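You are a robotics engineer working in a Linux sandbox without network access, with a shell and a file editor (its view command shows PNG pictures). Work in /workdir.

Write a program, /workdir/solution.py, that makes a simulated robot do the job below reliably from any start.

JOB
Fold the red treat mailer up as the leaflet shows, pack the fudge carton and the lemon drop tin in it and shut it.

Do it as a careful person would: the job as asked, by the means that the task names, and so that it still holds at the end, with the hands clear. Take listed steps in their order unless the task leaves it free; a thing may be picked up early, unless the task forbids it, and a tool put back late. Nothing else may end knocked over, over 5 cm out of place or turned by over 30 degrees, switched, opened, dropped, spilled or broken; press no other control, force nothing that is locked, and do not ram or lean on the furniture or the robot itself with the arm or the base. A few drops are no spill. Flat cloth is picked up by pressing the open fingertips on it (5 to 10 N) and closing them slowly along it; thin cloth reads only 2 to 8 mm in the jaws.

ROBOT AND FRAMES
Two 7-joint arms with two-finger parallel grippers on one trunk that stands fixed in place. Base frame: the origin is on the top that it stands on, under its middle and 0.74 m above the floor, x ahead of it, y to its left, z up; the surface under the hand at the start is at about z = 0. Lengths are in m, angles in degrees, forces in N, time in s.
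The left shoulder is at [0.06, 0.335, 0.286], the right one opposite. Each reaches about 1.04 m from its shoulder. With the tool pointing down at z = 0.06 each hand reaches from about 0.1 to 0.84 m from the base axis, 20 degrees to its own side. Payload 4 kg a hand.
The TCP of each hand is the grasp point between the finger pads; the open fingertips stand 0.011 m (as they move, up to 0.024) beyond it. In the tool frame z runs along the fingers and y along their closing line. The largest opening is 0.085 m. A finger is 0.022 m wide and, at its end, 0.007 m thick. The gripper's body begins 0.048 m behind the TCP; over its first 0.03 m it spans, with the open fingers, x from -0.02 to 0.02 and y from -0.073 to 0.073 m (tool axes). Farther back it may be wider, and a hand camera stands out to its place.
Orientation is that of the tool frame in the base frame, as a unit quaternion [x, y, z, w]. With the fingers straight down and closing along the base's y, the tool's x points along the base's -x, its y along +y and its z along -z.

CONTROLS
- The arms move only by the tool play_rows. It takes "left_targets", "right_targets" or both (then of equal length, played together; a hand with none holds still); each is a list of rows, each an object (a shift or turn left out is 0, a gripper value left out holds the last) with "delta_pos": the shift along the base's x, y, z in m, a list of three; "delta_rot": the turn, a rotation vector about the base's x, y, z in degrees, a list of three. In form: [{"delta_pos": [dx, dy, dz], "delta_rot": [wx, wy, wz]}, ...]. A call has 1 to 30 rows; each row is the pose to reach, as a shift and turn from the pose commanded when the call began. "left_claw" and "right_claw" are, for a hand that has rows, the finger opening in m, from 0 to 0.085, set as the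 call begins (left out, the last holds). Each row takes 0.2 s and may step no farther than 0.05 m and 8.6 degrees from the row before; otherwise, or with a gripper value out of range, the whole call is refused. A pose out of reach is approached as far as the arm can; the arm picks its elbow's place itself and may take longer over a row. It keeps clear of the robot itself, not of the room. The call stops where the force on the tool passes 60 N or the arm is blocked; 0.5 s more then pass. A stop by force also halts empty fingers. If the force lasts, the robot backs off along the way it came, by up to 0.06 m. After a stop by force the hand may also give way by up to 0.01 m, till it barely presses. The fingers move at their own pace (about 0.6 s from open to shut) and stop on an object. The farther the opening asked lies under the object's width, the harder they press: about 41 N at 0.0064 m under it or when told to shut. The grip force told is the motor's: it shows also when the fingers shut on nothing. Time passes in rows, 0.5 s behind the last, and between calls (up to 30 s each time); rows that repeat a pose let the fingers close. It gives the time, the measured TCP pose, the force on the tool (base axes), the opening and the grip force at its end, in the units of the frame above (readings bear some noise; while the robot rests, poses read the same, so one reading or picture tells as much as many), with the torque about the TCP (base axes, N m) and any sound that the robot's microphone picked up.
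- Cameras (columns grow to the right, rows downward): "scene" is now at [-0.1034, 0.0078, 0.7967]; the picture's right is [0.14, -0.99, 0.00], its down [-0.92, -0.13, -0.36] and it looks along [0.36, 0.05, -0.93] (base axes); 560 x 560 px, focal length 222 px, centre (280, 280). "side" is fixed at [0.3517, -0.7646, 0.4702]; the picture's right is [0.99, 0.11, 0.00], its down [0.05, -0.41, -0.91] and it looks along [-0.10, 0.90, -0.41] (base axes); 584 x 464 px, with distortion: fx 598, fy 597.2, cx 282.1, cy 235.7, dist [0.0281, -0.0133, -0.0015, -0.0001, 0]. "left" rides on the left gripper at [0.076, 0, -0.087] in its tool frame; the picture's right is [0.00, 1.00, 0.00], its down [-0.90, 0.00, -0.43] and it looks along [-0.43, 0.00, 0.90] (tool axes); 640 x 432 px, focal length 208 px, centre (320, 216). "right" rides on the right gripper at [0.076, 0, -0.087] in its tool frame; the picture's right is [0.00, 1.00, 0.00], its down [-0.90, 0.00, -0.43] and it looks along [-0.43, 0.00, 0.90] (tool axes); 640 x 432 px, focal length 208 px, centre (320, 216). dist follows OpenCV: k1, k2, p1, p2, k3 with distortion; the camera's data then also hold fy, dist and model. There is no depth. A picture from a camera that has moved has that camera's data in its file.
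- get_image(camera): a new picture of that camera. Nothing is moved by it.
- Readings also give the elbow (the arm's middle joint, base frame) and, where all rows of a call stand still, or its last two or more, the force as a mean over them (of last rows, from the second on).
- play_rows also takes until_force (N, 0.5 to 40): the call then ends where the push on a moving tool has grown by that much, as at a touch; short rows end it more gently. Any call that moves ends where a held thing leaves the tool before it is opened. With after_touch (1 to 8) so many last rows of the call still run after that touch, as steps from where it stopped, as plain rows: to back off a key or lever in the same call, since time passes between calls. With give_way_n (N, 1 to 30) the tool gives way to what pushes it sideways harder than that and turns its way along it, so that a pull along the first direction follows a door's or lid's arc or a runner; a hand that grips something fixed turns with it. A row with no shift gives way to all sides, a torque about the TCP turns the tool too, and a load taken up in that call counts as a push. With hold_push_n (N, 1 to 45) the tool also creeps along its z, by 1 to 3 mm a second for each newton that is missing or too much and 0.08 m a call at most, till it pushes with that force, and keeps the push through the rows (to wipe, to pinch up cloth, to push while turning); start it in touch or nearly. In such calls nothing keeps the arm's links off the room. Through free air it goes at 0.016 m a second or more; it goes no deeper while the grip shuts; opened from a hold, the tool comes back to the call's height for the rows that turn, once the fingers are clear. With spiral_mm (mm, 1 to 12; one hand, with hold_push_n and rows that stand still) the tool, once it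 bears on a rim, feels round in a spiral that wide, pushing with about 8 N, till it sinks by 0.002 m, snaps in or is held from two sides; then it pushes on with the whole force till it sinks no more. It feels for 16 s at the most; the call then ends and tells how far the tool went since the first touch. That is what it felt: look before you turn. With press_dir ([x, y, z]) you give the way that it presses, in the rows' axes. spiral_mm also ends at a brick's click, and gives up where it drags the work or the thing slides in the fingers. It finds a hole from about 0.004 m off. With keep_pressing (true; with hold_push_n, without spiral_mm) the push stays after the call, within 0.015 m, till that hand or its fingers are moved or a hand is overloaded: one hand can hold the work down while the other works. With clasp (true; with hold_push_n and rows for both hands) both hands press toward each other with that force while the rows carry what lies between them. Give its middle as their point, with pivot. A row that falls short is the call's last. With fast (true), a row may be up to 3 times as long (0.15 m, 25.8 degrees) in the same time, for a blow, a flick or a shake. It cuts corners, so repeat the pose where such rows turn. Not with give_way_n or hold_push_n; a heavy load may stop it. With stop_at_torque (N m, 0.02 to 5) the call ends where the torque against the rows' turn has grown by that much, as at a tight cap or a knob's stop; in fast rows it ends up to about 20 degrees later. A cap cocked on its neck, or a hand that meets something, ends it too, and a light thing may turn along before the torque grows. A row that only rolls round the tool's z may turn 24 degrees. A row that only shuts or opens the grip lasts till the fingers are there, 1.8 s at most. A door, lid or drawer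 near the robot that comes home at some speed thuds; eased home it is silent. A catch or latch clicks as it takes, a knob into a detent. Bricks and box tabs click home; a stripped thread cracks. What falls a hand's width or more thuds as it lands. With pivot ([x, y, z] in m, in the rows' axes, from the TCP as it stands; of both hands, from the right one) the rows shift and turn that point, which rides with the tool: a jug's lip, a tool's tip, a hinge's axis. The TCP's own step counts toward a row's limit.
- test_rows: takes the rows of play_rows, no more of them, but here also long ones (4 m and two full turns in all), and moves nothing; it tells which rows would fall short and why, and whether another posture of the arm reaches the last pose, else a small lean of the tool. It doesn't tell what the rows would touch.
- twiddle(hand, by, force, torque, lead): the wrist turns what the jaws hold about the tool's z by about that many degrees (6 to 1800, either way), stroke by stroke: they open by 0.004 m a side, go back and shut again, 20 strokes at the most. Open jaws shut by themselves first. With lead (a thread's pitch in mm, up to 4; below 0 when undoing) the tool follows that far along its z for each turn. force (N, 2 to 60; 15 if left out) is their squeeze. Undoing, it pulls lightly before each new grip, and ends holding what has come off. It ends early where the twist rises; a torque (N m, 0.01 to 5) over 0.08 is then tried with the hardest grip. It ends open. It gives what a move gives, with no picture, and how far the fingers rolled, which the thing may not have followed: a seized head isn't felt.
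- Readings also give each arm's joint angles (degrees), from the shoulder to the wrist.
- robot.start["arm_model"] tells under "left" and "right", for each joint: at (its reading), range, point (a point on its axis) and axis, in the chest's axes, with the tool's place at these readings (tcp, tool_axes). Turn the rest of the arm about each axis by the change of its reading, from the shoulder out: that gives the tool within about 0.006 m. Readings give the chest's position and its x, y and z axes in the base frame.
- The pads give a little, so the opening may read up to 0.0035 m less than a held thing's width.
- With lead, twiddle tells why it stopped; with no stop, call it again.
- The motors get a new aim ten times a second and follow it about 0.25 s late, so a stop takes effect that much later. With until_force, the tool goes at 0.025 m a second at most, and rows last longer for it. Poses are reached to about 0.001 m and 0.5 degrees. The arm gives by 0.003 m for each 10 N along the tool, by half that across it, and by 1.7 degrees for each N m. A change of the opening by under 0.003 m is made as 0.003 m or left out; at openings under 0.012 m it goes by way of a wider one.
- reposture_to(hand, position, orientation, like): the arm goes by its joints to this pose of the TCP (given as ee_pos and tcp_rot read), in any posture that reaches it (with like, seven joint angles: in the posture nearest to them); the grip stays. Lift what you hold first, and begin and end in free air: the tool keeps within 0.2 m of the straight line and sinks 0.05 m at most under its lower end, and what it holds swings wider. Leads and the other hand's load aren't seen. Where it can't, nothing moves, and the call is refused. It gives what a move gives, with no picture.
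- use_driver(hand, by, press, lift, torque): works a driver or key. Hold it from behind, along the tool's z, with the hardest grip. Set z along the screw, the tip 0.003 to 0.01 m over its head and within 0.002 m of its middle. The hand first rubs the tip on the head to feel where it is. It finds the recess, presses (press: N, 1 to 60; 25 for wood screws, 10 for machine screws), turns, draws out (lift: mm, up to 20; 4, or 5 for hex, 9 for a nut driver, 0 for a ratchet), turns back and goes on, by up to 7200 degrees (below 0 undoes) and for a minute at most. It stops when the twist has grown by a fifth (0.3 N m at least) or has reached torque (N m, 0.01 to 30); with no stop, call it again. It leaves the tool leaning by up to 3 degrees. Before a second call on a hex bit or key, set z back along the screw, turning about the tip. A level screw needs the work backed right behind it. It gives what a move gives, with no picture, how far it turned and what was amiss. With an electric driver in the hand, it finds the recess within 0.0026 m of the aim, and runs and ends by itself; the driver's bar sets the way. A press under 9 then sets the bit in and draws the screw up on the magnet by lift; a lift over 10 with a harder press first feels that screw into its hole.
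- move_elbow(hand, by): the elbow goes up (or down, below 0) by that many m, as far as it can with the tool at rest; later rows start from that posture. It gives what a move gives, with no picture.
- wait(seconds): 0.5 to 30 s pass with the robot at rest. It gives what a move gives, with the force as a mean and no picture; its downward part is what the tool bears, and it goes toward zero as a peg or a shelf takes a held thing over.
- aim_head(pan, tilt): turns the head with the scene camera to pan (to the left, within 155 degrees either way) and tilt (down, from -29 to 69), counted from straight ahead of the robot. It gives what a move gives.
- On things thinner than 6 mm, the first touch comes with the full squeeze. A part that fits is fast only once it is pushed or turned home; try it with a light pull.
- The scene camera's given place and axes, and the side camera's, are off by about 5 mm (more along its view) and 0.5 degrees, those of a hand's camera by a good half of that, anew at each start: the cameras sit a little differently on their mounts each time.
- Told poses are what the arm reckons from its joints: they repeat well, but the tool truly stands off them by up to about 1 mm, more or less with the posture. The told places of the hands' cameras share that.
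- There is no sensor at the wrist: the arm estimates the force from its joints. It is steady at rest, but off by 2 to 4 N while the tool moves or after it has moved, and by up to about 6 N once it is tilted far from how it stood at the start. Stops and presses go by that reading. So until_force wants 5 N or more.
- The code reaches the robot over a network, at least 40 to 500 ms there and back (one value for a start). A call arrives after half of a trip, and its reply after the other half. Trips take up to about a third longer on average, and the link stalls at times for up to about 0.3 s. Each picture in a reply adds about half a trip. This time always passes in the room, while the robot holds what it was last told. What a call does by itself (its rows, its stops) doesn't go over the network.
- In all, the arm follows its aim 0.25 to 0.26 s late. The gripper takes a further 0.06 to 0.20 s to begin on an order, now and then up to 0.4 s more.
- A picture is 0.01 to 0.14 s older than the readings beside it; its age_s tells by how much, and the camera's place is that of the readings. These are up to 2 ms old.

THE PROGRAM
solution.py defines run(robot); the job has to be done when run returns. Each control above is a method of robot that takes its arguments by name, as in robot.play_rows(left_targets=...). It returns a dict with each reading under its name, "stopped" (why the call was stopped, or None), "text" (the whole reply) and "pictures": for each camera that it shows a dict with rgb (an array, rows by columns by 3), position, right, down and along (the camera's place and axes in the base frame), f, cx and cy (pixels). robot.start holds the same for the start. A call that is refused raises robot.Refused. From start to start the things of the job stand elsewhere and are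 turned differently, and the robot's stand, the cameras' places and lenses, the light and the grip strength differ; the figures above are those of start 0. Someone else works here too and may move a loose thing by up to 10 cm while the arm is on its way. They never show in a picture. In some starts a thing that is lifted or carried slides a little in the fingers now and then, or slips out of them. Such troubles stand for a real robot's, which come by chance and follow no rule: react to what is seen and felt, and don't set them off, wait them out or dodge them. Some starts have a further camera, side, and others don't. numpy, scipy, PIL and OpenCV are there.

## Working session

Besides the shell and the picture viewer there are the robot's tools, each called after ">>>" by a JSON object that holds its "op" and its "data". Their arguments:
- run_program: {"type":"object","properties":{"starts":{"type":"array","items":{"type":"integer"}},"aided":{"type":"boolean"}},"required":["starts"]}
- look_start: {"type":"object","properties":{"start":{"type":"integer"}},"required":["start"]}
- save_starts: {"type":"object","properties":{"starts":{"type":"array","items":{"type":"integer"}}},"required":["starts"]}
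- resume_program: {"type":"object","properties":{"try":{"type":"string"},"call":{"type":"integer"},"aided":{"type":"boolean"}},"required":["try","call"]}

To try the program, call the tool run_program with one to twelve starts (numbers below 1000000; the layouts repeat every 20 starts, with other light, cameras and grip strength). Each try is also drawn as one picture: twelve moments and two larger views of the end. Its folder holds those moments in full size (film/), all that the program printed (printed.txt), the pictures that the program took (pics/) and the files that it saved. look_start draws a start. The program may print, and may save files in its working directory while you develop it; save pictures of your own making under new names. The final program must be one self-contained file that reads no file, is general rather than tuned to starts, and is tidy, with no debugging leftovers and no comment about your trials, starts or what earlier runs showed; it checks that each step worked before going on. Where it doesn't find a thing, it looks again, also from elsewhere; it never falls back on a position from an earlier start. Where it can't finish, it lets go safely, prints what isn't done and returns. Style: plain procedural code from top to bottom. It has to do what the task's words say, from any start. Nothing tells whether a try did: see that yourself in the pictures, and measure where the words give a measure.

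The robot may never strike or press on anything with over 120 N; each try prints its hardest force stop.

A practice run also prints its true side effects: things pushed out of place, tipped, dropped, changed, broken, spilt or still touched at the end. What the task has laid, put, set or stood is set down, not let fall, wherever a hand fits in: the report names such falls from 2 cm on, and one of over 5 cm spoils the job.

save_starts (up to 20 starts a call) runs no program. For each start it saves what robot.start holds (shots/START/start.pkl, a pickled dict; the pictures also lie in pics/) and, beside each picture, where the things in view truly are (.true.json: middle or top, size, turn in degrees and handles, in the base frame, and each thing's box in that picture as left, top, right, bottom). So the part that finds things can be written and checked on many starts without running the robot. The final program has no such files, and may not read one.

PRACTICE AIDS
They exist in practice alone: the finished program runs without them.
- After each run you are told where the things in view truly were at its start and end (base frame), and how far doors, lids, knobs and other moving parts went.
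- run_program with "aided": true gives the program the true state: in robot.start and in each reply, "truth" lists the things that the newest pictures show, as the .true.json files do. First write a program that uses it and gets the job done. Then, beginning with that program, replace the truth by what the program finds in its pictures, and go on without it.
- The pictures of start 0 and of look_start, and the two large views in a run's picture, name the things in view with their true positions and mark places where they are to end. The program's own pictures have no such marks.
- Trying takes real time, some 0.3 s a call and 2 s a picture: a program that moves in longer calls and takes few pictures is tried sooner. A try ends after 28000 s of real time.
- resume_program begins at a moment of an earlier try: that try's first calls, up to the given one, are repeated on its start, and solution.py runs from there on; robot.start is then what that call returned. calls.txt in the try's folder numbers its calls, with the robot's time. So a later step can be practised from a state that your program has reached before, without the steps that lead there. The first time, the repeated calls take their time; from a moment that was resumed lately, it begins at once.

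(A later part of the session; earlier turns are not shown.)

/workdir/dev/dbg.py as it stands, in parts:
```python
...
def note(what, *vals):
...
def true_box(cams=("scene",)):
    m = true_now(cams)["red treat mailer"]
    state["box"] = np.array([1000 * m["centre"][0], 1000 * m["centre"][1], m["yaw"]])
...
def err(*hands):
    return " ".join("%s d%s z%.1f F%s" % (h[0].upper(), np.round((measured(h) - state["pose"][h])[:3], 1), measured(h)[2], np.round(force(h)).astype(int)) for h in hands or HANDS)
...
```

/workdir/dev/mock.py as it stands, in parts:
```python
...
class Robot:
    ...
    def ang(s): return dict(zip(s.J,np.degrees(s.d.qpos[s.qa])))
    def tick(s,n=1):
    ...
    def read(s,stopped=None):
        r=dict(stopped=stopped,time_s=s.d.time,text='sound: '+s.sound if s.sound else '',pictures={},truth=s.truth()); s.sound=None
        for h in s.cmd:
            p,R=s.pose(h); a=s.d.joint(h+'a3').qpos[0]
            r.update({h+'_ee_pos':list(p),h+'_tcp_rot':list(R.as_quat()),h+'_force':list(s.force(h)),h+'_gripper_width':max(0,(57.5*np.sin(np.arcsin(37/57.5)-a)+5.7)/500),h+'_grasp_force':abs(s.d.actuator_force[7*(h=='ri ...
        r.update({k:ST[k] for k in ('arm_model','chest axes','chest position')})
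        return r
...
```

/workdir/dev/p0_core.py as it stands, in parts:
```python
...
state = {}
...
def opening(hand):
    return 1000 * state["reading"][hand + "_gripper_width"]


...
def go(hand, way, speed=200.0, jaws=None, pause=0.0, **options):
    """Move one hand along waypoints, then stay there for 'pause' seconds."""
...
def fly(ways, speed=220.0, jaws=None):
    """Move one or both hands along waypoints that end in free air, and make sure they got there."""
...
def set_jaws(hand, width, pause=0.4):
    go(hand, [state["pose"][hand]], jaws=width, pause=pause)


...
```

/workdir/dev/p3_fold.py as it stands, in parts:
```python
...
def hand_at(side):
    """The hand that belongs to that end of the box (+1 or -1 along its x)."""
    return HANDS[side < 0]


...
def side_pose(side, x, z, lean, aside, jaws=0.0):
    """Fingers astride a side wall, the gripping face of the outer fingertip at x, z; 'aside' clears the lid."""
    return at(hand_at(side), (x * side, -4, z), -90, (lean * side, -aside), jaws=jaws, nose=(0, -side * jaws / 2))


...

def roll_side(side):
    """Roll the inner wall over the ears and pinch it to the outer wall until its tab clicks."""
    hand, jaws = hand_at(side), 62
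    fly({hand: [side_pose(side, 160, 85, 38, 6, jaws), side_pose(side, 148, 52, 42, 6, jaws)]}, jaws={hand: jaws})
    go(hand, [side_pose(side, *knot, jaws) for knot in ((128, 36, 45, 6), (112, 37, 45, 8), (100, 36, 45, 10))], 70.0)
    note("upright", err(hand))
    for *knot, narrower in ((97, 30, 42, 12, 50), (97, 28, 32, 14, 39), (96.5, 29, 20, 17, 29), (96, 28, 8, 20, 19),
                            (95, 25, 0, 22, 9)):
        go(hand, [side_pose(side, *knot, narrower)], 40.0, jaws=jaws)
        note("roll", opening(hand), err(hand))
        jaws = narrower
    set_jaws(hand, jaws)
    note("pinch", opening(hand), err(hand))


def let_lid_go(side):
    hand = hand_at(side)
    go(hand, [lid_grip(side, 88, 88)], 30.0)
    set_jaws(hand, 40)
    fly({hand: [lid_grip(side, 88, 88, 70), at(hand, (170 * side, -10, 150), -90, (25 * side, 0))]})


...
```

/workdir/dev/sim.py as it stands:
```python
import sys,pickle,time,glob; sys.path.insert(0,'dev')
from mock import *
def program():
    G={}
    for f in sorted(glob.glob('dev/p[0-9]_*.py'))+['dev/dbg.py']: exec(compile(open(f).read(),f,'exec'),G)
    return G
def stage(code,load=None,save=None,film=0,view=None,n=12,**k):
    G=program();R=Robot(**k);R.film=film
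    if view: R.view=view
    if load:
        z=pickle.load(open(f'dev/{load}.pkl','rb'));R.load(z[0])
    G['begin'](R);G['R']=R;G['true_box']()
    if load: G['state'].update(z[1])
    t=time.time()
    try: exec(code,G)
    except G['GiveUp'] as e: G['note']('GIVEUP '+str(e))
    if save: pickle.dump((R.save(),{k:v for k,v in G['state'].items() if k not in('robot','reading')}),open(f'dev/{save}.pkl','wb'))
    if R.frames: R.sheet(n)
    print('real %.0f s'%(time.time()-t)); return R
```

View /workdir/v.png

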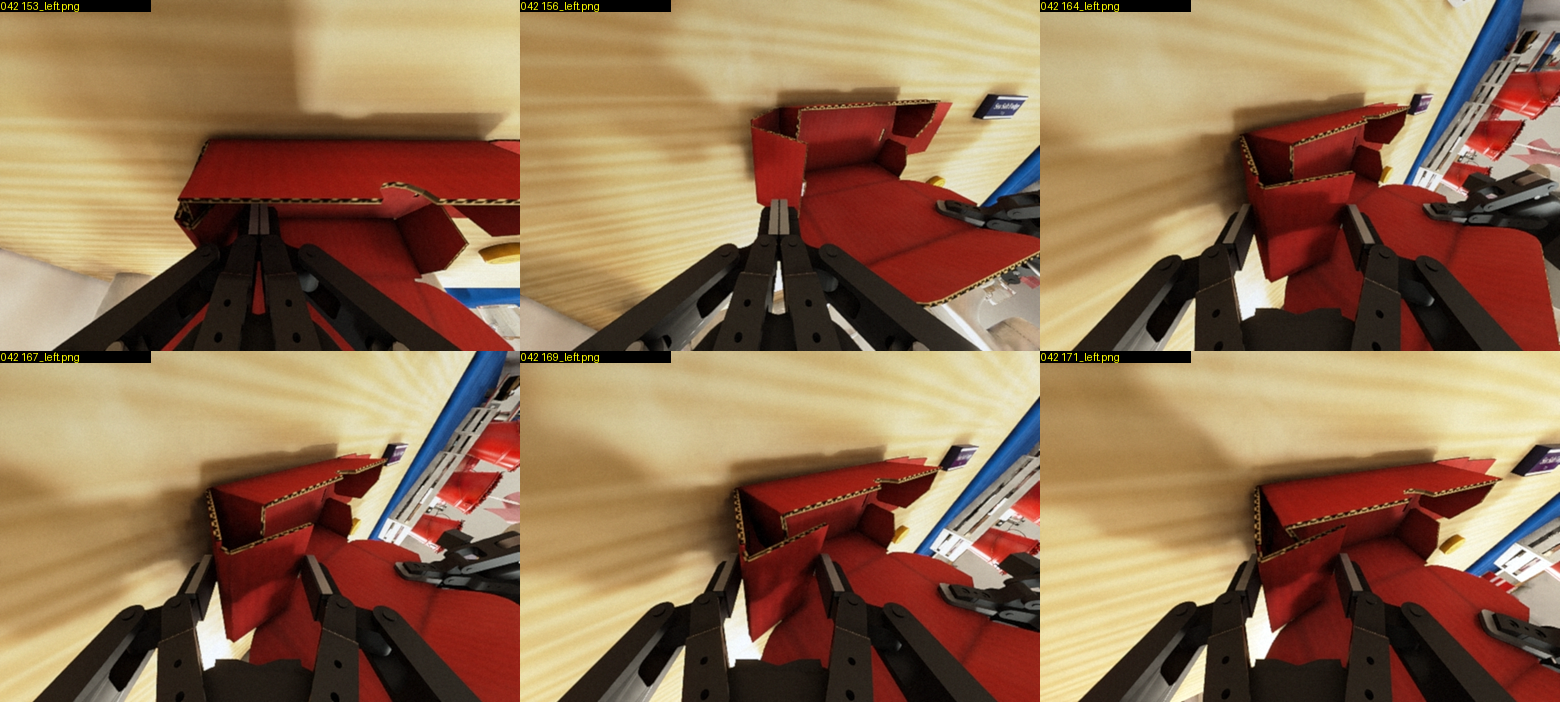

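```bash
cd /workdir && cat dev/mock.py
```

```text
"""Local stand-in: floating grippers + hinged card. Same call API as the robot (no arms, no pictures)."""
import numpy as np, mujoco, cv2
from scipy.spatial.transform import Rotation as Ro
from PIL import Image
HT=1.55
def mir(P): return [(-x,y) for x,y in P]
def rect(x0,x1,y0,y1): return [(x0,y0),(x1,y0),(x1,y1),(x0,y1)]
EAR=[(90,54),(133,54),(137,58),(137,91),(114,105.5),(90,107)]
WING=[(82,112),(92,113.5),(103,119),(116,132),(131,154),(131,185),(82,202)]
PAN={'floor':(None,rect(-93.3,93.3,-51.4,51.4),None,None,0),
 'fw':('floor',rect(-90,90,-109.4,-51.4),(0,-51.4),(-1,0),180),
 'bw':('floor',rect(-90,90,51.4,109.4),(0,51.4),(1,0),180),
 'lid':('bw',rect(-82,82,109.4,209.1),(0,109.4),(1,0),164),
 'tf':('lid',[(-77,209.1),(77,209.1),(77,245),(71,256),(60,261),(-60,261),(-71,256),(-77,245)],(0,209.1),(1,0),154)}
for n,s in (('r',1),('l',-1)):
    f=(lambda P:P) if s>0 else mir
    PAN[n+'be']=('bw',f(EAR),(90*s,0),(0,-s),53)
    PAN[n+'fe']=('fw',f([(x,-y) for x,y in EAR]),(90*s,0),(0,-s),53)
    PAN[n+'lw']=('lid',f(WING),(82*s,0),(0,-s),90)
    PAN[n+'ow']=('floor',f(rect(93.3,151.3,-53,53)),(93.3*s,0),(0,-s),103)
    PAN[n+'wt']=(n+'ow',f(rect(151.3,158,-49,49)),(151.3*s,0),(0,-s),98)
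    PAN[n+'iw']=(n+'wt',f([(158,-48.5),(213.8,-45.5),(213.8,45.5),(158,48.5)]),(158*s,0),(0,-s),97)
def v(*a): return ' '.join('%g'%(x/1000) for x in a)
def xml(box,items,mu):
    A='';
    def body(n):
        nonlocal A
        par,P,h,ax,L=PAN[n]
        A+=f'<mesh name="{n}" vertex="{" ".join(v(x,y,z) for x,y in P for z in (-HT,HT))}"/>'
        s=f'<body name="{n}"'+(f' pos="{v(box[0],box[1],HT)}" euler="0 0 {box[2]}"><freejoint name="box"/>' if par is None else f'><joint name="{n}" pos="{v(*h,0)}" axis="{ax[0]} {ax[1]} 0" range="-10 178" stiffness="{.22*L/180}" damping="{.012*L/180}" frictionloss="{.22*L/180*.06}" armature="2e-5"/>')
        (x0,y0),(x1,y1)=np.min(P,0),np.max(P,0)
        shape=f'type="box" pos="{v((x0+x1)/2,(y0+y1)/2,0)}" size="{v((x1-x0)/2,(y1-y0)/2,HT)}"' if len(P)==4 and 'iw' not in n else f'type="mesh" mesh="{n}"'
        s+=f'<geom name="{n}" {shape} density="150" friction="{mu}" rgba=".8 .15 .12 1"/>'
        return s+''.join(body(c) for c in PAN if PAN[c][0]==n)+'</body>'
    B=body('floor');ACT='';EQ='';EX=''
    for n in 'rl': EX+=f'<exclude body1="{n}ow" body2="{n}iw"/><exclude body1="floor" body2="{n}iw"/>'
    for h,bit in (('left',2),('right',4)):
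        c=f'contype="{bit}" conaffinity="{7-bit}" rgba=".2 .2 .2 1" mass="0.01"'
        def bx(n,x0,x1,y0,y1,h0,h1,e=''): return f'<geom name="{h}_{n}" type="box" pos="{v((x0+x1)/2,(y0+y1)/2,-(h0+h1)/2)}" size="{v(abs(x1-x0)/2,abs(y1-y0)/2,abs(h1-h0)/2)}" {c} {e}/>'
        def hull(n,P,x):
            nonlocal A
            A+=f'<mesh name="{h}_{n}" vertex="{" ".join(v(xx,y,-hh) for y,hh in P for xx in (-x,x))}"/>'
            return f'<geom name="{h}_{n}" type="mesh" mesh="{h}_{n}" {c} friction="0.6"/>'
        B+=f'<body name="{h}_t" mocap="true"><site name="{h}_t"/></body><body name="{h}" gravcomp="1"><joint type="free" name="{h}" damping="0"/><inertial pos="0 0 0" mass="0.5" diaginertia=".004 .004 .004"/><site name="{h}"/>'
        B+=hull('palm',[(-19,49),(19,49),(39,80),(37,100),(-37,100),(-39,80)],12)+f'<geom name="{h}_cyl" type="cylinder" pos="0 0 -.2" size=".038 .1" {c}/>'
        B+=bx('back',-56,-30,-16,16,85,121)+bx('cam',63,98,-15,15,84,113)+bx('stalk',37,70,-8,8,102,122)+bx('vis',37,76,-46,46,135,166)+f'<geom name="{h}_wrist" type="sphere" pos="0 0 -.309" size=".065" {c}/>'
        for k,s in (('a',1),('b',-1)):
            m=lambda P:[(s*y,hh) for y,hh in P]
            LIM='solimplimit=".95 .99 .001" solreflimit=".005 1"'
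            B+=f'<body name="{h}{k}d" gravcomp="1"><joint name="{h}{k}3" pos="{v(0,s*30.6,-83.5)}" axis="{s} 0 0" armature="5e-3" damping=".3"/>'+hull('drv'+k,m([(30,78),(60,82),(60,93),(30,89)]),7)
            B+=f'<body name="{h}{k}c" gravcomp="1"><joint name="{h}{k}4" pos="{v(0,s*62.1,-87.2)}" axis="{s} 0 0" range="-90 0" armature="1e-3" {LIM}/>'+hull('coup'+k,m([(63,37),(73,37),(68,92),(56,92),(54,80)]),17)+'</body></body>'
            B+=f'<body gravcomp="1"><joint name="{h}{k}1" pos="{v(0,s*13.2,-77.5)}" axis="{s} 0 0" armature="1e-3" range="-17 50" stiffness=".025" springref="150" damping=".002"/>'+hull('link'+k,m([(46,29),(55,36),(17,82),(9,74)]),19)
            B+=f'<body name="{h}{k}f" gravcomp="1"><joint name="{h}{k}2" pos="{v(0,s*50.2,-33.5)}" axis="{s} 0 0" armature="1e-3" range="-55 50"/>'+bx('pad'+k,-11,11,s*42.7,s*49.7,-11,26.5,'friction="0.9" priority="1" solref="0.004 1" solimp=".95 .99 .001"')+hull('bk'+k,m([(49.7,-4.5),(54.5,-4.5),(55.5,30),(49.7,30)]),10)+hull('fol'+k,m([(47,27),(55,27),(72,34),(72,44),(47,40)]),13)+'</body></body>'
            EQ+=f'<connect body1="{h}{k}f" body2="{h}{k}c" anchor="{v(0,s*68.2,-40)}" solref=".005 1" solimp=".95 .99 .001"/>'
        EQ+=f'<joint joint1="{h}b3" joint2="{h}a3" polycoef="0 1 0 0 0" solref=".004 1" solimp=".99 .999 .001"/>'
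        EX+=''.join(f'<exclude body1="{h}{k}f" body2="{h}{k}c"/>' for k in 'ab')
        B+='</body>'
        for i,kp in enumerate((5000,5000,3300,34,34,34)):
            ACT+=f'<position site="{h}" refsite="{h}_t" gear="{" ".join("1" if j==i else "0" for j in range(6))}" kp="{kp}"/>'
        ACT+=f'<position joint="{h}a3" kp="60" forcerange="-4 4"/>'
    (cx,cy,ca),(tx,ty)=items
    B+=f'<body name="carton" pos="{v(cx,cy,9)}" euler="0 0 {ca}"><freejoint/><geom name="carton" type="box" size="{v(47.5,21,9)}" mass=".06" friction="{mu}" rgba=".1 .1 .6 1"/></body><body name="tin" pos="{v(tx,ty,8.5)}"><freejoint/><geom name="tin" type="cylinder" size="{v(25.5,8.5)}" mass=".035" friction="{mu}" rgba=".9 .8 .1 1"/></body>'
    for n in 'rl': EQ+=f'<connect name="{n}tab" body1="{n}iw" body2="floor" anchor="0 0 0" active="false" solref=".01 1"/>'
    return f'<mujoco><option timestep="0.002" integrator="implicitfast" cone="elliptic" impratio="10" noslip_iterations="4"><flag multiccd="enable"/></option><default><geom solref=".006 1" solimp=".95 .99 .001"/></default><asset>{A}</asset><worldbody><geom name="table" type="plane" size="2 2 1" friction="{mu}"/><geom name="LEAFLET" type="box" size=".002 .5 .16" pos=".621 0 .13" euler="0 35 0" contype="1" conaffinity="6" rgba="1 1 1 1"/><geom name="POST" type="box" size=".05 .025 .045" pos=".025 0 .045" contype="1" conaffinity="6" rgba="1 1 1 1"/>{B}</worldbody><contact>{EX}<pair geom1="left_pada" geom2="left_padb" solref=".004 1"/><pair geom1="right_pada" geom2="right_padb" solref=".004 1"/></contact><equality>{EQ}</equality><actuator>{ACT}</actuator></mujoco>'
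import pickle
ST=pickle.load(open('shots/0/start.pkl','rb'));AM=ST['arm_model']
def fk(h,q):
    M=AM[h];R=np.eye(3);t=np.array(ST['chest position']);P=[];A=[]
    for a,z,p,ax in zip(q,M['at'],np.array(M['point']),np.array(M['axis'])):
        w=R@p+t;P.append(w);A.append(R@ax);R=R@cv2.Rodrigues(ax*np.radians(a-z))[0];t=w-R@p
    return R@M['tcp']+t,R@np.array(M['tool_axes']).T,np.array(P),np.array(A)
def ik(h,q,p,Rg,n=3):
    for _ in range(n):
        t,R,P,A=fk(h,q);e=np.r_[p-t,cv2.Rodrigues(Rg.as_matrix()@R.T)[0].ravel()];J=np.r_[np.cross(A,t-P).T,A.T]
        q=q+np.degrees(J.T@np.linalg.solve(J@J.T+1e-5*np.eye(6),e))
    return q
class Refused(Exception): pass
class Robot:
    Refused=Refused
    def __init__(s,box=(285,-105,0),items=((200,-360,0),(400,-360)),mu=0.45,keep=0.58,iso=1.0,curl=True):
        s.m=m=mujoco.MjModel.from_xml_string(xml(box,items,mu)); s.d=d=mujoco.MjData(m)
        if not curl:
            for h in ('left','right'):
                for k in 'ab': m.joint(h+k+'4').range[0]=-.002
        s.J=[n for n in PAN if n!='floor']; s.qa=np.array([m.joint(n).qposadr[0] for n in s.J]); s.mx=np.zeros(len(s.J)); s.keep=keep; s.iso=iso
        s.cmd={};s.w={};s.wc={};s.log=[];s.touch={};s.frames=[]
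        s.q={h:np.array(ST[h+'_joint angles']) for h in AM}
        for h in ('left','right'):
            s.cmd[h]=(np.array(ST[h+'_ee_pos']),Ro.from_quat([0,1,0,0])); a=m.joint(h).qposadr[0]; d.qpos[a:a+7]=[*ST[h+'_ee_pos'],0,0,1,0]; s.w[h]=s.wc[h]=.085
            a=m.joint(h).dofadr[0]; m.dof_damping[a:a+6]=[90,90,90,.7,.7,.7]
        s.aim=dict(s.cmd); s.tick(10); s.start=s.read()
    def save(s): return dict(arm=dict(s.q),q=s.d.qpos.copy(),t=s.d.time,sp=s.m.qpos_spring.copy(),mx=s.mx.copy(),cmd=dict(s.cmd),w=dict(s.w),eq=s.d.eq_active.copy(),ed=s.m.eq_data.copy())
    def load(s,z):
        s.q=dict(z['arm']);s.d.qpos[:]=z['q'];s.d.time=z['t'];s.m.qpos_spring[:]=z['sp'];s.mx=z['mx'].copy();s.cmd=dict(z['cmd']);s.aim=dict(s.cmd);s.w=dict(z['w']);s.wc=dict(s.w);s.d.eq_active[:]=z['eq'];s.m.eq_data[:]=z['ed'];s.tick(1);s.start=s.read()
    def ang(s): return dict(zip(s.J,np.degrees(s.d.qpos[s.qa])))
    def tick(s,n=1):
        m,d=s.m,s.d
        for _ in range(n):
            for i,h in enumerate(('left','right')):
                d.mocap_pos[i]=s.aim[h][0]; d.mocap_quat[i]=np.roll(s.aim[h][1].as_quat(),1)
                s.wc[h]+=np.clip(s.w[h]-s.wc[h],-.003,.003)
                d.ctrl[7*i+6]=np.arcsin(37/57.5)-np.arcsin((s.wc[h]*500-5.7-(2 if s.wc[h]<.001 else 0))/57.5)
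            mujoco.mj_step(m,d,10)
            q=np.degrees(d.qpos[s.qa]);q0=np.degrees(m.qpos_spring[s.qa]); s.mx=np.maximum(s.mx,q)
            e=q-q0; lim=12+(1-s.keep)*np.where(e>0,np.maximum(q,s.mx*s.iso),s.mx*s.iso)
            q0+=np.sign(e)*(np.maximum(abs(e)-lim,0)+np.maximum(np.minimum(abs(e),lim)-.82*lim,0)*.02/2.5); m.qpos_spring[s.qa]=np.radians(q0)
            for k,sg in (('r',1),('l',-1)):
                E=m.equality(k+'tab').id
                if not d.eq_active[E] and q[s.J.index(k+'iw')]>50:
                    b=d.body(k+'iw');f=d.body('floor');p=f.xmat.reshape(3,3).T@(b.xpos+b.xmat.reshape(3,3)@[sg*.2138,0,0]-f.xpos)
                    if abs(p[0]-sg*.0866)<.0015 and p[2]<.0045 and s.latch: m.eq_data[E][:6]=[sg*.2138,0,0,sg*.0866,0,.0022]; d.eq_active[E]=1; s.sound='a click'
            for h in s.cmd:
                for k in 'ab':
                    c=-np.degrees(d.joint(h+k+'4').qpos[0])
                    if c>3: s.touch[(h+'_'+k,'CURL')]=max(s.touch.get((h+'_'+k,'CURL'),0),c)
            for i in range(d.ncon):
                a,b=m.geom(d.contact[i].geom1).name,m.geom(d.contact[i].geom2).name
                if '_' in a+b:
                    f=np.zeros(6);mujoco.mj_contactForce(m,d,i,f);k=tuple(sorted((a,b),key=lambda n:'_' not in n))
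                    if f[0]>.05 and a[:4]!=b[:4]: s.touch[k]=max(s.touch.get(k,0),f[0])
    sound=None; latch=True; elb={'left':(999,-999,999),'right':(999,-999,999)}
    def pose(s,h): b=s.d.body(h); return b.xpos.copy(),Ro.from_quat(np.roll(b.xquat,-1))
    def force(s,h):
        i=7*(h=='right'); return -s.aim[h][1].apply(s.d.actuator_force[i:i+3])
    def read(s,stopped=None):
        r=dict(stopped=stopped,time_s=s.d.time,text='sound: '+s.sound if s.sound else '',pictures={},truth=s.truth()); s.sound=None
        for h in s.cmd:
            p,R=s.pose(h); a=s.d.joint(h+'a3').qpos[0]
            r.update({h+'_ee_pos':list(p),h+'_tcp_rot':list(R.as_quat()),h+'_force':list(s.force(h)),h+'_gripper_width':max(0,(57.5*np.sin(np.arcsin(37/57.5)-a)+5.7)/500),h+'_grasp_force':abs(s.d.actuator_force[7*(h=='right')+6])*10,h+'_elbow':list(fk(h,s.q[h])[2][3]),h+'_joint angles':list(s.q[h])})
        r.update({k:ST[k] for k in ('arm_model','chest axes','chest position')})
        return r
    def truth(s):
        T=[]
        for n,b in (('red treat mailer','floor'),('fudge carton','carton'),('lemon drop tin','tin')):
            b=s.d.body(b);M=b.xmat.reshape(3,3);T.append(dict(name=n,centre=list(np.round(b.xpos,4)),yaw=round(np.degrees(np.arctan2(M[1,0],M[0,0])),1),tilt=round(np.degrees(np.arccos(min(1,M[2,2]))))))
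        return T+[dict(name=n,now=a) for n,a in s.ang().items()]
    def get_image(s,camera): return dict(stopped=None,text='',pictures={},truth=s.truth())
    def reposture_to(s,hand,position,orientation,like):
        q0=s.q[hand];q1=s.q[hand]=ik(hand,np.array(like),np.array(position),Ro.from_quat(orientation));n=int(25+abs(q1-q0).max()*2.5);p0=s.aim[hand][0];dev=0
        for t in np.linspace(0,1,n):
            p,R=fk(hand,q0+(q1-q0)*t)[:2];s.aim[hand]=(p,Ro.from_matrix(R));s.tick();dev=max(dev,np.linalg.norm(p-p0-(position-p0)*t))
        s.touch[(hand+'_swing','mm')]=1000*dev;s.cmd[hand]=s.aim[hand]=(np.array(position),Ro.from_quat(orientation));s.tick(15);return s.read()
    def aim_head(s,**k): return s.read()
    def wait(s,seconds): s.tick(int(seconds*50)+20); return s.read()
    def play_rows(s,left_targets=None,right_targets=None,left_claw=None,right_claw=None,until_force=None,hold_push_n=None,press_dir=None,fast=False):
        T={h:t for h,t in (('left',left_targets),('right',right_targets)) if t}
        for h,w in (('left',left_claw),('right',right_claw)):
            if w is not None: assert h in T and 0<=w<=.085; s.w[h]=w
        P={h:[s.cmd[h]]+[(s.cmd[h][0]+r['delta_pos'],Ro.from_rotvec(r['delta_rot'],degrees=True)*s.cmd[h][1]) for r in T[h]] for h in T}
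        n=len(next(iter(T.values()))); assert 1<=n<=30 and all(len(t)==n for t in T.values())
        for h in T:
            for a,b in zip(P[h],P[h][1:]):
                assert np.linalg.norm(a[0]-b[0])<=.05 and np.degrees((b[1]*a[1].inv()).magnitude())<=8.6,'row too long'
                w=1000*b[0]+b[1].apply([0,0,-310]);dd=np.linalg.norm(w-(60,335 if h=='left' else -335,286))
                if dd<260: k=(h+'_wrist','HOLE');s.touch[k]=max(s.touch.get(k,0),261-dd)
                if abs(w[1])>355: k=(h+'_wrist','WIDE');s.touch[k]=max(s.touch.get(k,0),abs(w[1])-354)
            P[h]+=[P[h][-1]]*3
        off=np.zeros(3);F0={h:s.force(h) for h in T};stop=None
        for i in range(n+3):
            k=10 if not until_force else max(10,int(max(np.linalg.norm(P[h][i+1][0]-P[h][i][0]) for h in T)/.0005))
            for j in range(k):
                for h in T:
                    (p0,R0),(p1,R1)=P[h][i:i+2];t=(j+1)/k
                    if hold_push_n: off+=np.array(press_dir)*np.clip((hold_push_n+s.force(h)@press_dir)*.002,-.016,.016)*.02
                    s.aim[h]=(p0+(p1-p0)*t+off,Ro.from_rotvec((R1*R0.inv()).as_rotvec()*t)*R0)
                s.tick()
                for h in T:
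                    if np.linalg.norm(s.force(h))>60: stop='force'
                    if until_force and np.linalg.norm(s.force(h)-F0[h])>until_force: stop='touch'
                if stop: break
            for h in T:
                s.q[h]=q=ik(h,s.q[h],*s.aim[h]);e=abs(fk(h,q)[2][3][1])*1000;lo,hi=np.array(AM[h]['range']).T;o=np.maximum(lo+3-q,q-hi+3)
                e=fk(h,q)[2][3][1]*(1000 if h=='left' else -1000);s.elb[h]=(min(s.elb[h][0],e),max(s.elb[h][1],e),min(s.elb[h][2],q[5]))
                pass
                if o.max()>0: k=(h+'_q%d'%(o.argmax()+1),'LIMIT');s.touch[k]=max(s.touch.get(k,0),o.max()+1)
            if stop: break
            if s.film and i%s.film==s.film-1: s.snap()
        for h in s.cmd: s.cmd[h]=s.aim[h]=(s.pose(h)[0],s.aim[h][1]) if stop else s.aim[h]
        s.tick(10); return s.read(stop)
    film=0; view=(-90,15)
    def snap(s,label=''):
        m,d=s.m,s.d;f=d.body('floor');M=f.xmat.reshape(3,3);yaw=np.arctan2(M[1,0],M[0,0]);az,el=np.radians(s.view[:2]);az+=yaw
        e=np.array([np.cos(az)*np.cos(el),np.sin(az)*np.cos(el),np.sin(el)]);r=np.array([-np.sin(az),np.cos(az),0]);u=np.cross(e,r);sc=s.view[2] if len(s.view)>2 else 1.0
        c=np.array([*f.xpos[:2],.085/sc])+(M@np.array(s.view[3])/1000 if len(s.view)>3 else 0);im=np.full((260,380,3),235,np.uint8);L=[]
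        for g in range(3,m.ngeom):
            t=m.geom_type[g];z=m.geom_size[g]
            if t==7: i=m.geom_dataid[g];V=m.mesh_vert[m.mesh_vertadr[i]:m.mesh_vertadr[i]+m.mesh_vertnum[i]]
            elif t==6: V=np.array([(a,b,k) for a in(-1,1) for b in(-1,1) for k in(-1,1)])*z
            elif t==5: V=np.array([(z[0]*np.cos(a),z[0]*np.sin(a),k*z[1]) for a in np.arange(12)*np.pi/6 for k in(-1,1)])
            else: continue
            V=V@d.geom_xmat[g].reshape(3,3).T+d.geom_xpos[g]-c;n=m.geom(g).name
            L.append(((V@e).mean()-(n=='floor'),cv2.convexHull((16*np.c_[190+V@r*1000*sc,130-V@u*1000*sc]).astype(np.int32)),(90,140,220) if n.startswith('left_') else (90,200,120) if n.startswith('right_') else tuple(int(255*x) for x in m.geom_rgba[g][:3])))
        for _,H,col in sorted(L,key=lambda a:a[0]):
            o=im.copy();cv2.fillConvexPoly(o,H,col,16,4);im=cv2.addWeighted(o,.55,im,.45,0);cv2.polylines(im,[H],True,(0,0,0),1,16,4)
        cv2.putText(im,'%.1f %s'%(d.time,label),(3,12),0,.42,(0,0,0));s.frames.append(im)
    def sheet(s,n=12,cols=4,last=0):
        F=[s.frames[i] for i in np.unique(np.linspace(0,len(s.frames)-1,n).astype(int))];F+=[F[0]*0]*(-len(F)%cols)
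        Image.fromarray(np.vstack([np.hstack(F[i:i+cols]) for i in range(0,len(F),cols)])).save('v.png')
```

```bash
cd /workdir && for r in 034 035 036 037 038; do echo == $r; tail -12 runs/${r}_start13/printed.txt | cut -c1-200; done
```

```text
== 034
== 035
     > stopped in row 11 (left hand): the arm was blocked (upper arm on somet
 288 GIVEUP the left hand was stopped: stopped in row 11 (left hand): the arm was blocked (upper arm on something outside); the commanded pose is now the measured one | off 1.0 -0.0 0.0 tilt 0 fw=90 l
== 036
 287 elbow time_s: 287.4
left_ee_pos: [0.3987, 0.0429, 0.075]
left_tcp_rot: [0.989, -0.005, 0.131, 0.062]
left_force: [0.3, 0.3, 1.0]
left_torque: [0.19, 0.19, -0.12]
left_gripper_width: 0.0851
left_grasp_force: | elb L[19 65] R[-34  62] q7 109 27
     > stopped in row 4 (left hand): the arm was blocked (upper arm on someth
 293 GIVEUP a hand was stopped on its way: stopped in row 4 (left hand): the arm was blocked (upper arm on something outside); the commanded pose is now the measured one | off 1.0 -0.0 0.0 tilt 0 fw=9
== 037
 287 elbow [  41.8   30.3   -2.7  121.9 -150.9  -13.5  109.2] | elb L[19 65] R[-34  62] q7 109 27
 291 slid  | elb L[29 67] R[-43  62] q7 122 37
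 292 q [  -6.2   36.9  -54.   109.8 -161.   -31.2  127.5] | elb L[36 63] R[-43  62] q7 127 37
 293 q [  -5.2   35.9  -51.9  109.9 -164.5  -30.6  130.7] | elb L[36 63] R[-43  62] q7 130 37
     > stopped in row 2 (left hand): the arm was blocked (upper arm on someth
 294 GIVEUP a hand was stopped on its way: stopped in row 2 (left hand): the arm was blocked (upper arm on something outside); the commanded pose is now the measured one | off 1.0 1.0 0.0 tilt 0 fw=90
== 038
 303 q [ 64.4  23.7  40.7 100.1 -28.3  59.8 -12.9] | elb L[18 67] R[-43  62] q7 -12 37
 307 h upright L d[-0.3  0.8 -0.3] z90.3 F[ 1  2 -1] | off 1.0 -0.0 0.0 tilt 0 fw=90 lbe=88 lfe=89 liw=18 low=85 lwt=42 | elb L[17 60] R[-43  62] q7 84 39
 308 h 60.4 L d[-0.1  0.5  0.4] z86.6 F[0 1 1] | off 1.0 1.0 0.0 tilt 0 fw=90 lbe=88 lfe=89 liw=18 low=85 lwt=42 | elb L[17 60] R[-43  62] q7 89 38
 310 h 48.3 L d[0.1 0.3 0.7] z80.9 F[0 1 1] | off 1.0 1.0 0.0 tilt 0 fw=90 lbe=88 lfe=89 liw=24 low=85 lwt=55 | elb L[15 63] R[-43  62] q7 83 38
 311 h 41.4 L d[0.  0.2 1. ] z67.2 F[1 0 2] | off 1.0 1.0 0.0 tilt 0 fw=90 lbe=89 lfe=89 liw=42 low=87 lwt=72 | elb L[12 63] R[-42  62] q7 77 38
 313 h 31.9 L d[-0.7 -0.6  0.9] z51.6 F[ 1 -1  4] | off 1.0 1.0 0.0 tilt 0 fw=90 lbe=89 lfe=89 liw=82 low=88 lwt=65 | elb L[10 61] R[-42  62] q7 80 38
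 314 h 21.3 L d[ 0.3 -1.1  4.1] z48.5 F[ 1 -3  8] | off 1.0 1.0 -1.0 tilt 0 fw=90 lbe=89 lfe=89 liw=102 low=89 lwt=60 | elb L[ 9 61] R[-42  62] q7 82 38
 316 h 16.0 L d[-0.3 -1.3  1.6] z46.1 F[ 1 -3  5] | off 0.0 1.0 0.0 tilt 0 fw=90 lbe=89 lfe=89 liw=112 low=90 lwt=58 | elb L[ 9 61] R[-43  62] q7 81 38
 318 h 9.5 L d[-0.5 -0.9  0.6] z45.1 F[ 0 -3  3] | off 1.0 1.0 0.0 tilt 0 fw=90 lbe=90 lfe=90 liw=122 low=90 lwt=57 | elb L[ 9 60] R[-43  62] q7 82 38
     > stopped in row 4 (left hand): the held thing left the tool; the comman
 321 h 9.1 L d[-0.4 -0.9 -0.1] z36.4 F[ 0 -3  0] | off 1.0 1.0 0.0 tilt 0 fw=90 lbe=90 lfe=90 liw=122 low=90 lwt=58 | elb L[ 8 60] R[-43  62] q7 81 38
```

```bash
cd /workdir && python3 - <<'E'
import re
s=open('dev/p3_fold.py').read()
a=s.index('def roll_side');b=s.index('def let_lid_go')
s=s[:a]+'''def roll_side(side):
    """Roll the inner wall over the ears and pinch it to the outer wall until its tab clicks."""
    hand, jaws = hand_at(side), 85
    fly({hand: [side_pose(side, 165, 80, 42, 4, jaws), side_pose(side, 150, 42, 48, 4, jaws)]}, jaws={hand: jaws})
    go(hand, [side_pose(side, *knot, jaws) for knot in ((130, 34, 48, 4), (113, 42, 48, 6), (97, 45, 48, 8))], 70.0)
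    note("upright", err(hand))
    for *knot, narrower in ((97, 45, 48, 8, 72), (97, 45, 48, 8, 59), (96.5, 30, 44, 10, 52), (96.5, 27, 36, 13, 44),
                            (96.5, 28, 27, 15, 35), (96, 29, 18, 17, 26), (96, 30, 8, 20, 17), (95.5, 32, 0, 22, 11)):
        go(hand, [side_pose(side, *knot, narrower)], 40.0, jaws=jaws)
        note("roll", opening(hand), err(hand))
        jaws = narrower
    set_jaws(hand, jaws)
    note("pinch", opening(hand), err(hand))


'''+s[b:]
open('dev/p3_fold.py','w').write(s)
E
cat > t2.py <<'E'
import sys,io,contextlib; sys.path.insert(0,'dev')
from sim import *
from multiprocessing import Pool
def trial(a):
  less,dx=a
  with contextlib.redirect_stdout(io.StringIO()):
    R=stage('''
R.latch=False;note=lambda *a:None
for j,v in (("rwt",34),("riw",50)): R.m.qpos_spring[R.m.joint(j).qposadr[0]]=np.radians(v-%d)
R.m.qpos_spring[R.m.joint("row").qposadr[0]]=np.radians(46)
R.tick(20);true_box();state["box"][1]+=%f;R.touch.clear()
roll_side(1)
'''%(less,dx),load='curled')
  a=R.ang();t=R.touch
  return "less %d dx %d: curl in%2d out%2d F%2d wt%3d tot%d"%(less,dx,t.get(('left_a','CURL'),0),t.get(('left_b','CURL'),0),max(t.get(('left_padb','row'),0),t.get(('left_pada','riw'),0)),a['rwt'],a['rwt']+a['riw']+a['row'])
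with Pool(6) as p: print("\n".join(p.map(trial,[(l,d) for l in(-6,0,10) for d in (-3,0,3)])))
E
nproc; time python3 t2.py
```

```text
2
less -6 dx -3: curl in 0 out25 F16 wt 81 tot271
less -6 dx 0: curl in 0 out17 F11 wt 78 tot268
less -6 dx 3: curl in 0 out12 F25 wt 70 tot267
less 0 dx -3: curl in 0 out22 F18 wt 82 tot271
less 0 dx 0: curl in 0 out12 F10 wt 78 tot268
less 0 dx 3: curl in 0 out10 F26 wt 64 tot266
less 10 dx -3: curl in 0 out 8 F13 wt 79 tot267
less 10 dx 0: curl in 0 out 4 F11 wt 79 tot268
less 10 dx 3: curl in 0 out23 F46 wt  6 tot201
real	0m11.568s
user	0m21.877s
sys	0m0.364s
```

```bash
cd /workdir && cat > t.py <<'E'
import sys; sys.path.insert(0,'dev')
from sim import *
stage('''
R.latch=False;ONLY[0]="^(r[oiw]|fw|bw)"
for j,v in (("rwt",24),("riw",40),("row",46)): R.m.qpos_spring[R.m.joint(j).qposadr[0]]=np.radians(v)
R.tick(20);true_box();state["box"][1]+=3;R.touch.clear()
roll_side(1)''',load='curled',film=3,view=(-90,0,1.6,(70,0,0)),n=16)
E
python3 t.py | cut -c1-230
```

```text
 239 upright L d[0.1 0.6 0.2] z83.9 F[1 2 0] | off -2.2 -0.4 -0.2 tilt 0 bw=87 fw=84 riw=43 row=83 rwt=26 || Rpada~llw:6 Rpadb~llw:4 Lpadb~row:3
 240 roll 84.9 L d[0.1 0.3 0.1] z82.1 F[0 1 0] | off -1.8 -0.5 -0.2 tilt 0 bw=87 fw=84 riw=43 row=74 rwt=26 || Rpada~llw:6 Rpadb~llw:4 Lpadb~row:2
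 241 roll 71.9 L d[0.1 0.3 0.1] z79.6 F[1 1 0] | off -1.6 -0.6 -0.3 tilt 0 bw=87 fw=84 riw=43 row=76 rwt=26 || Rpada~llw:6 Rpadb~llw:4 Lpadb~row:3
 243 roll 59.7 L d[ 0.   0.1 -0.2] z62.3 F[ 0  1 -1] | off 1.9 -10.4 0.4 tilt 9 bw=85 fw=84 riw=79 row=66 rwt=39 || Rpada~llw:6 Rpadb~llw:5 Lpadb~row:24 Lpada~riw:27 Lb~CURL:23
 244 roll 55.2 L d[ 0.2 -0.2  0.3] z57.4 F[ 1 -1  1] | off 2.7 -6.5 1.6 tilt 4 bw=83 fw=85 riw=96 row=72 rwt=23 || Lb~CURL:24 Rpada~llw:4 Rpadb~llw:6 Lpadb~row:23 Lpada~riw:22
 245 roll 52.2 L d[ 0.5 -0.1  1.3] z57.0 F[ 2 -1  5] | off 2.4 -4.2 2.0 tilt 1 bw=83 fw=85 riw=117 row=74 rwt=3 || Lb~CURL:23 Rpada~llw:3 Rpadb~llw:7 Lpadb~row:34 Lpada~riw:43
 246 roll 52.1 L d[ 0.6 -0.5  4.7] z59.3 F[ 1 -5 17] | off 2.2 -2.8 2.3 tilt 0 bw=83 fw=84 riw=117 row=74 rwt=3 || Lb~CURL:20 Rpada~llw:1 Rpadb~llw:7 Lpadb~row:34 Lpada~riw:41
 248 roll 50.7 L d[ 1.  -2.6  8.6] z62.3 F[  0 -15  30] | off 2.4 -2.7 2.4 tilt 0 bw=83 fw=84 riw=116 row=74 rwt=6 || Lb~CURL:14 Rpada~llw:1 Rpadb~llw:7 Lpadb~row:22 Lpada~riw:43 Lpadb~rwt:4
 249 roll 51.1 L d[ 1.  -4.3  7.2] z61.7 F[  1 -22  25] | off 3.5 -2.2 2.2 tilt 0 bw=83 fw=85 riw=117 row=77 rwt=7 || Lb~CURL:5 Rpada~llw:1 Rpadb~llw:7 Lpadb~row:13 Lpadb~rwt:9 Lpada~riw:47
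 250 pinch 51.0 L d[ 1.1 -4.2  7. ] z61.5 F[  1 -21  24] | off 3.8 -2.1 2.1 tilt 0 bw=84 fw=85 riw=118 row=78 rwt=6 || Rpada~llw:1 Rpadb~llw:7 Lpadb~row:6 Lpadb~rwt:5 Lpada~riw:46
real 2 s
```

View /workdir/v.png

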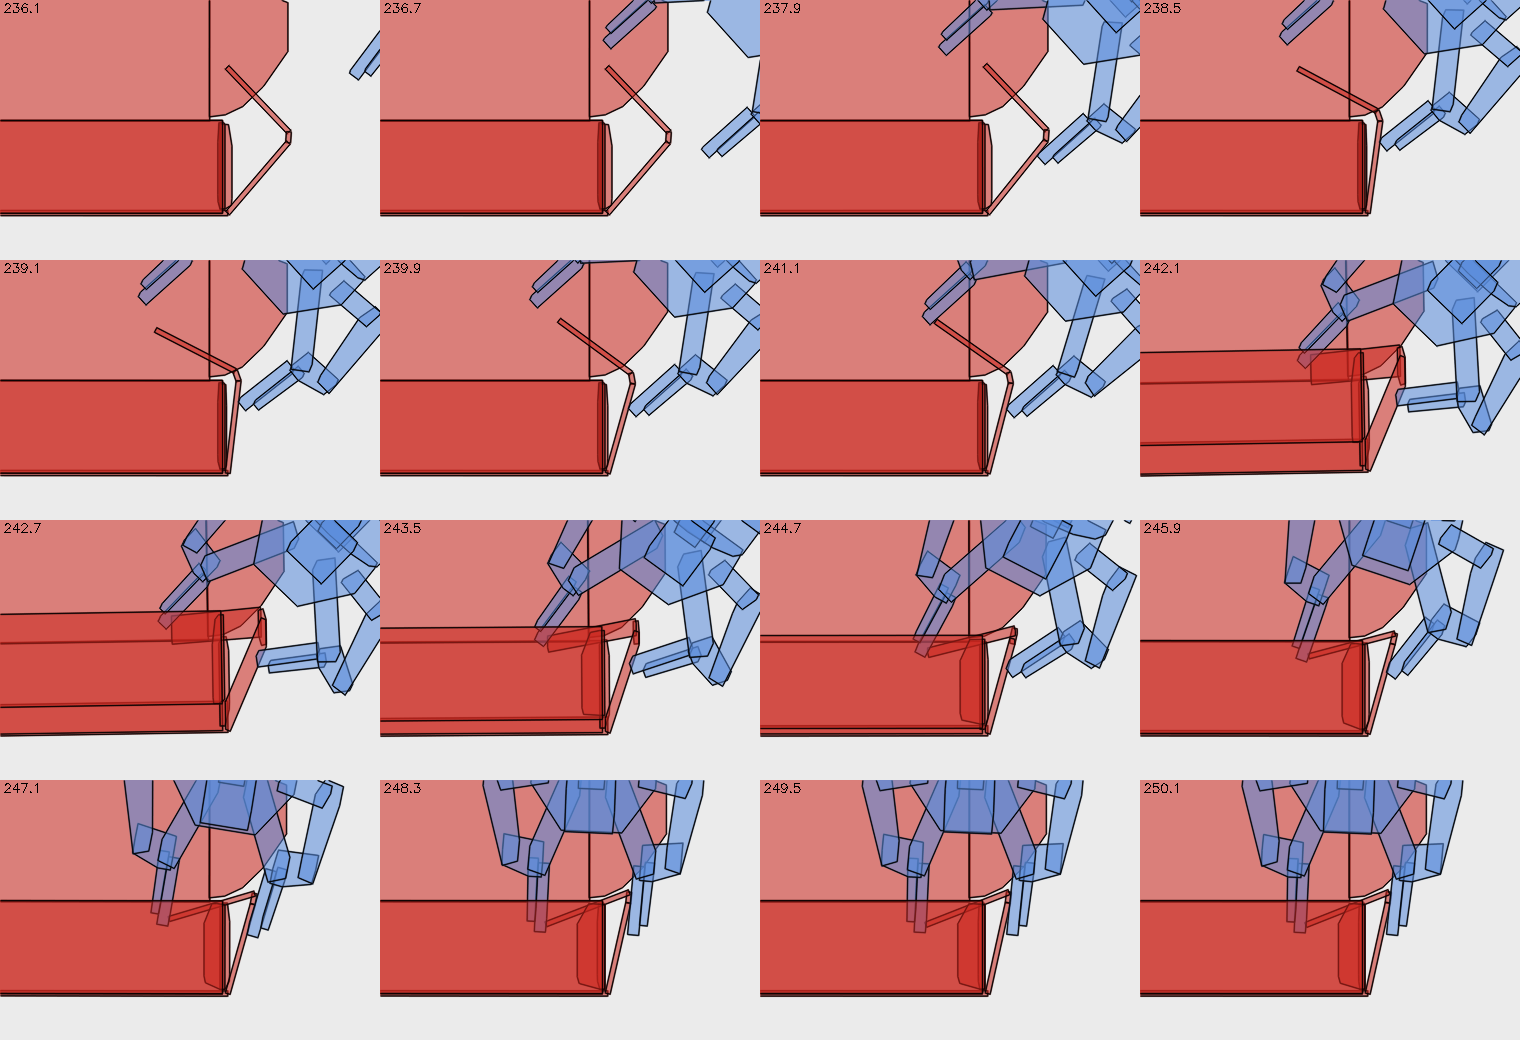

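```bash
cd /workdir && python3 - <<'E'
s=open('dev/p3_fold.py').read()
a=s.index('def roll_side');b=s.index('def let_lid_go')
s=s[:a]+'''def roll_side(side):
    """Roll the inner wall over the ears and pinch it to the outer wall until its tab clicks."""
    hand = hand_at(side)
    fly({hand: [side_pose(side, 165, 80, 42, 4, 85), side_pose(side, 150, 42, 50, 4, 85)]}, jaws={hand: 85})
    go(hand, [side_pose(side, *knot, 85) for knot in ((130, 34, 52, 4), (113, 42, 52, 5), (95, 46, 52, 6))], 70.0)
    note("upright", err(hand))
    for knot in ((95.5, 46, 52, 6, 77), (95.5, 45, 52, 6, 69), (95.5, 43, 52, 6, 61), (95.5, 38, 50, 7, 54),
                 (95.5, 31, 45, 9, 48), (95.5, 28, 38, 12, 42), (95.5, 28, 31, 14, 36), (95.5, 28, 24, 16, 30),
                 (95.5, 29, 16, 18, 24), (95.5, 30, 8, 20, 18), (95.5, 32, 0, 22, 12)):
        go(hand, [side_pose(side, *knot)], 60.0, jaws=knot[-1])
        note("roll", opening(hand), err(hand))


'''+s[b:]
open('dev/p3_fold.py','w').write(s)
E
sed -i 's/for l in(-6,0,10) for d in (-3,0,3)/for l in(-6,0,12) for d in (-3,0,4)/' t2.py; python3 t2.py
```

```text
less -6 dx -3: curl in 0 out32 F12 wt 77 tot269
less -6 dx 0: curl in 0 out27 F11 wt 79 tot270
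less -6 dx 4: curl in 3 out19 F22 wt 83 tot270
less 0 dx -3: curl in 0 out30 F13 wt 76 tot269
less 0 dx 0: curl in 0 out23 F15 wt 81 tot270
less 0 dx 4: curl in 0 out17 F17 wt 83 tot270
less 12 dx -3: curl in 9 out25 F62 wt  0 tot189
less 12 dx 0: curl in12 out25 F56 wt  4 tot188
less 12 dx 4: curl in13 out26 F50 wt 12 tot185
```

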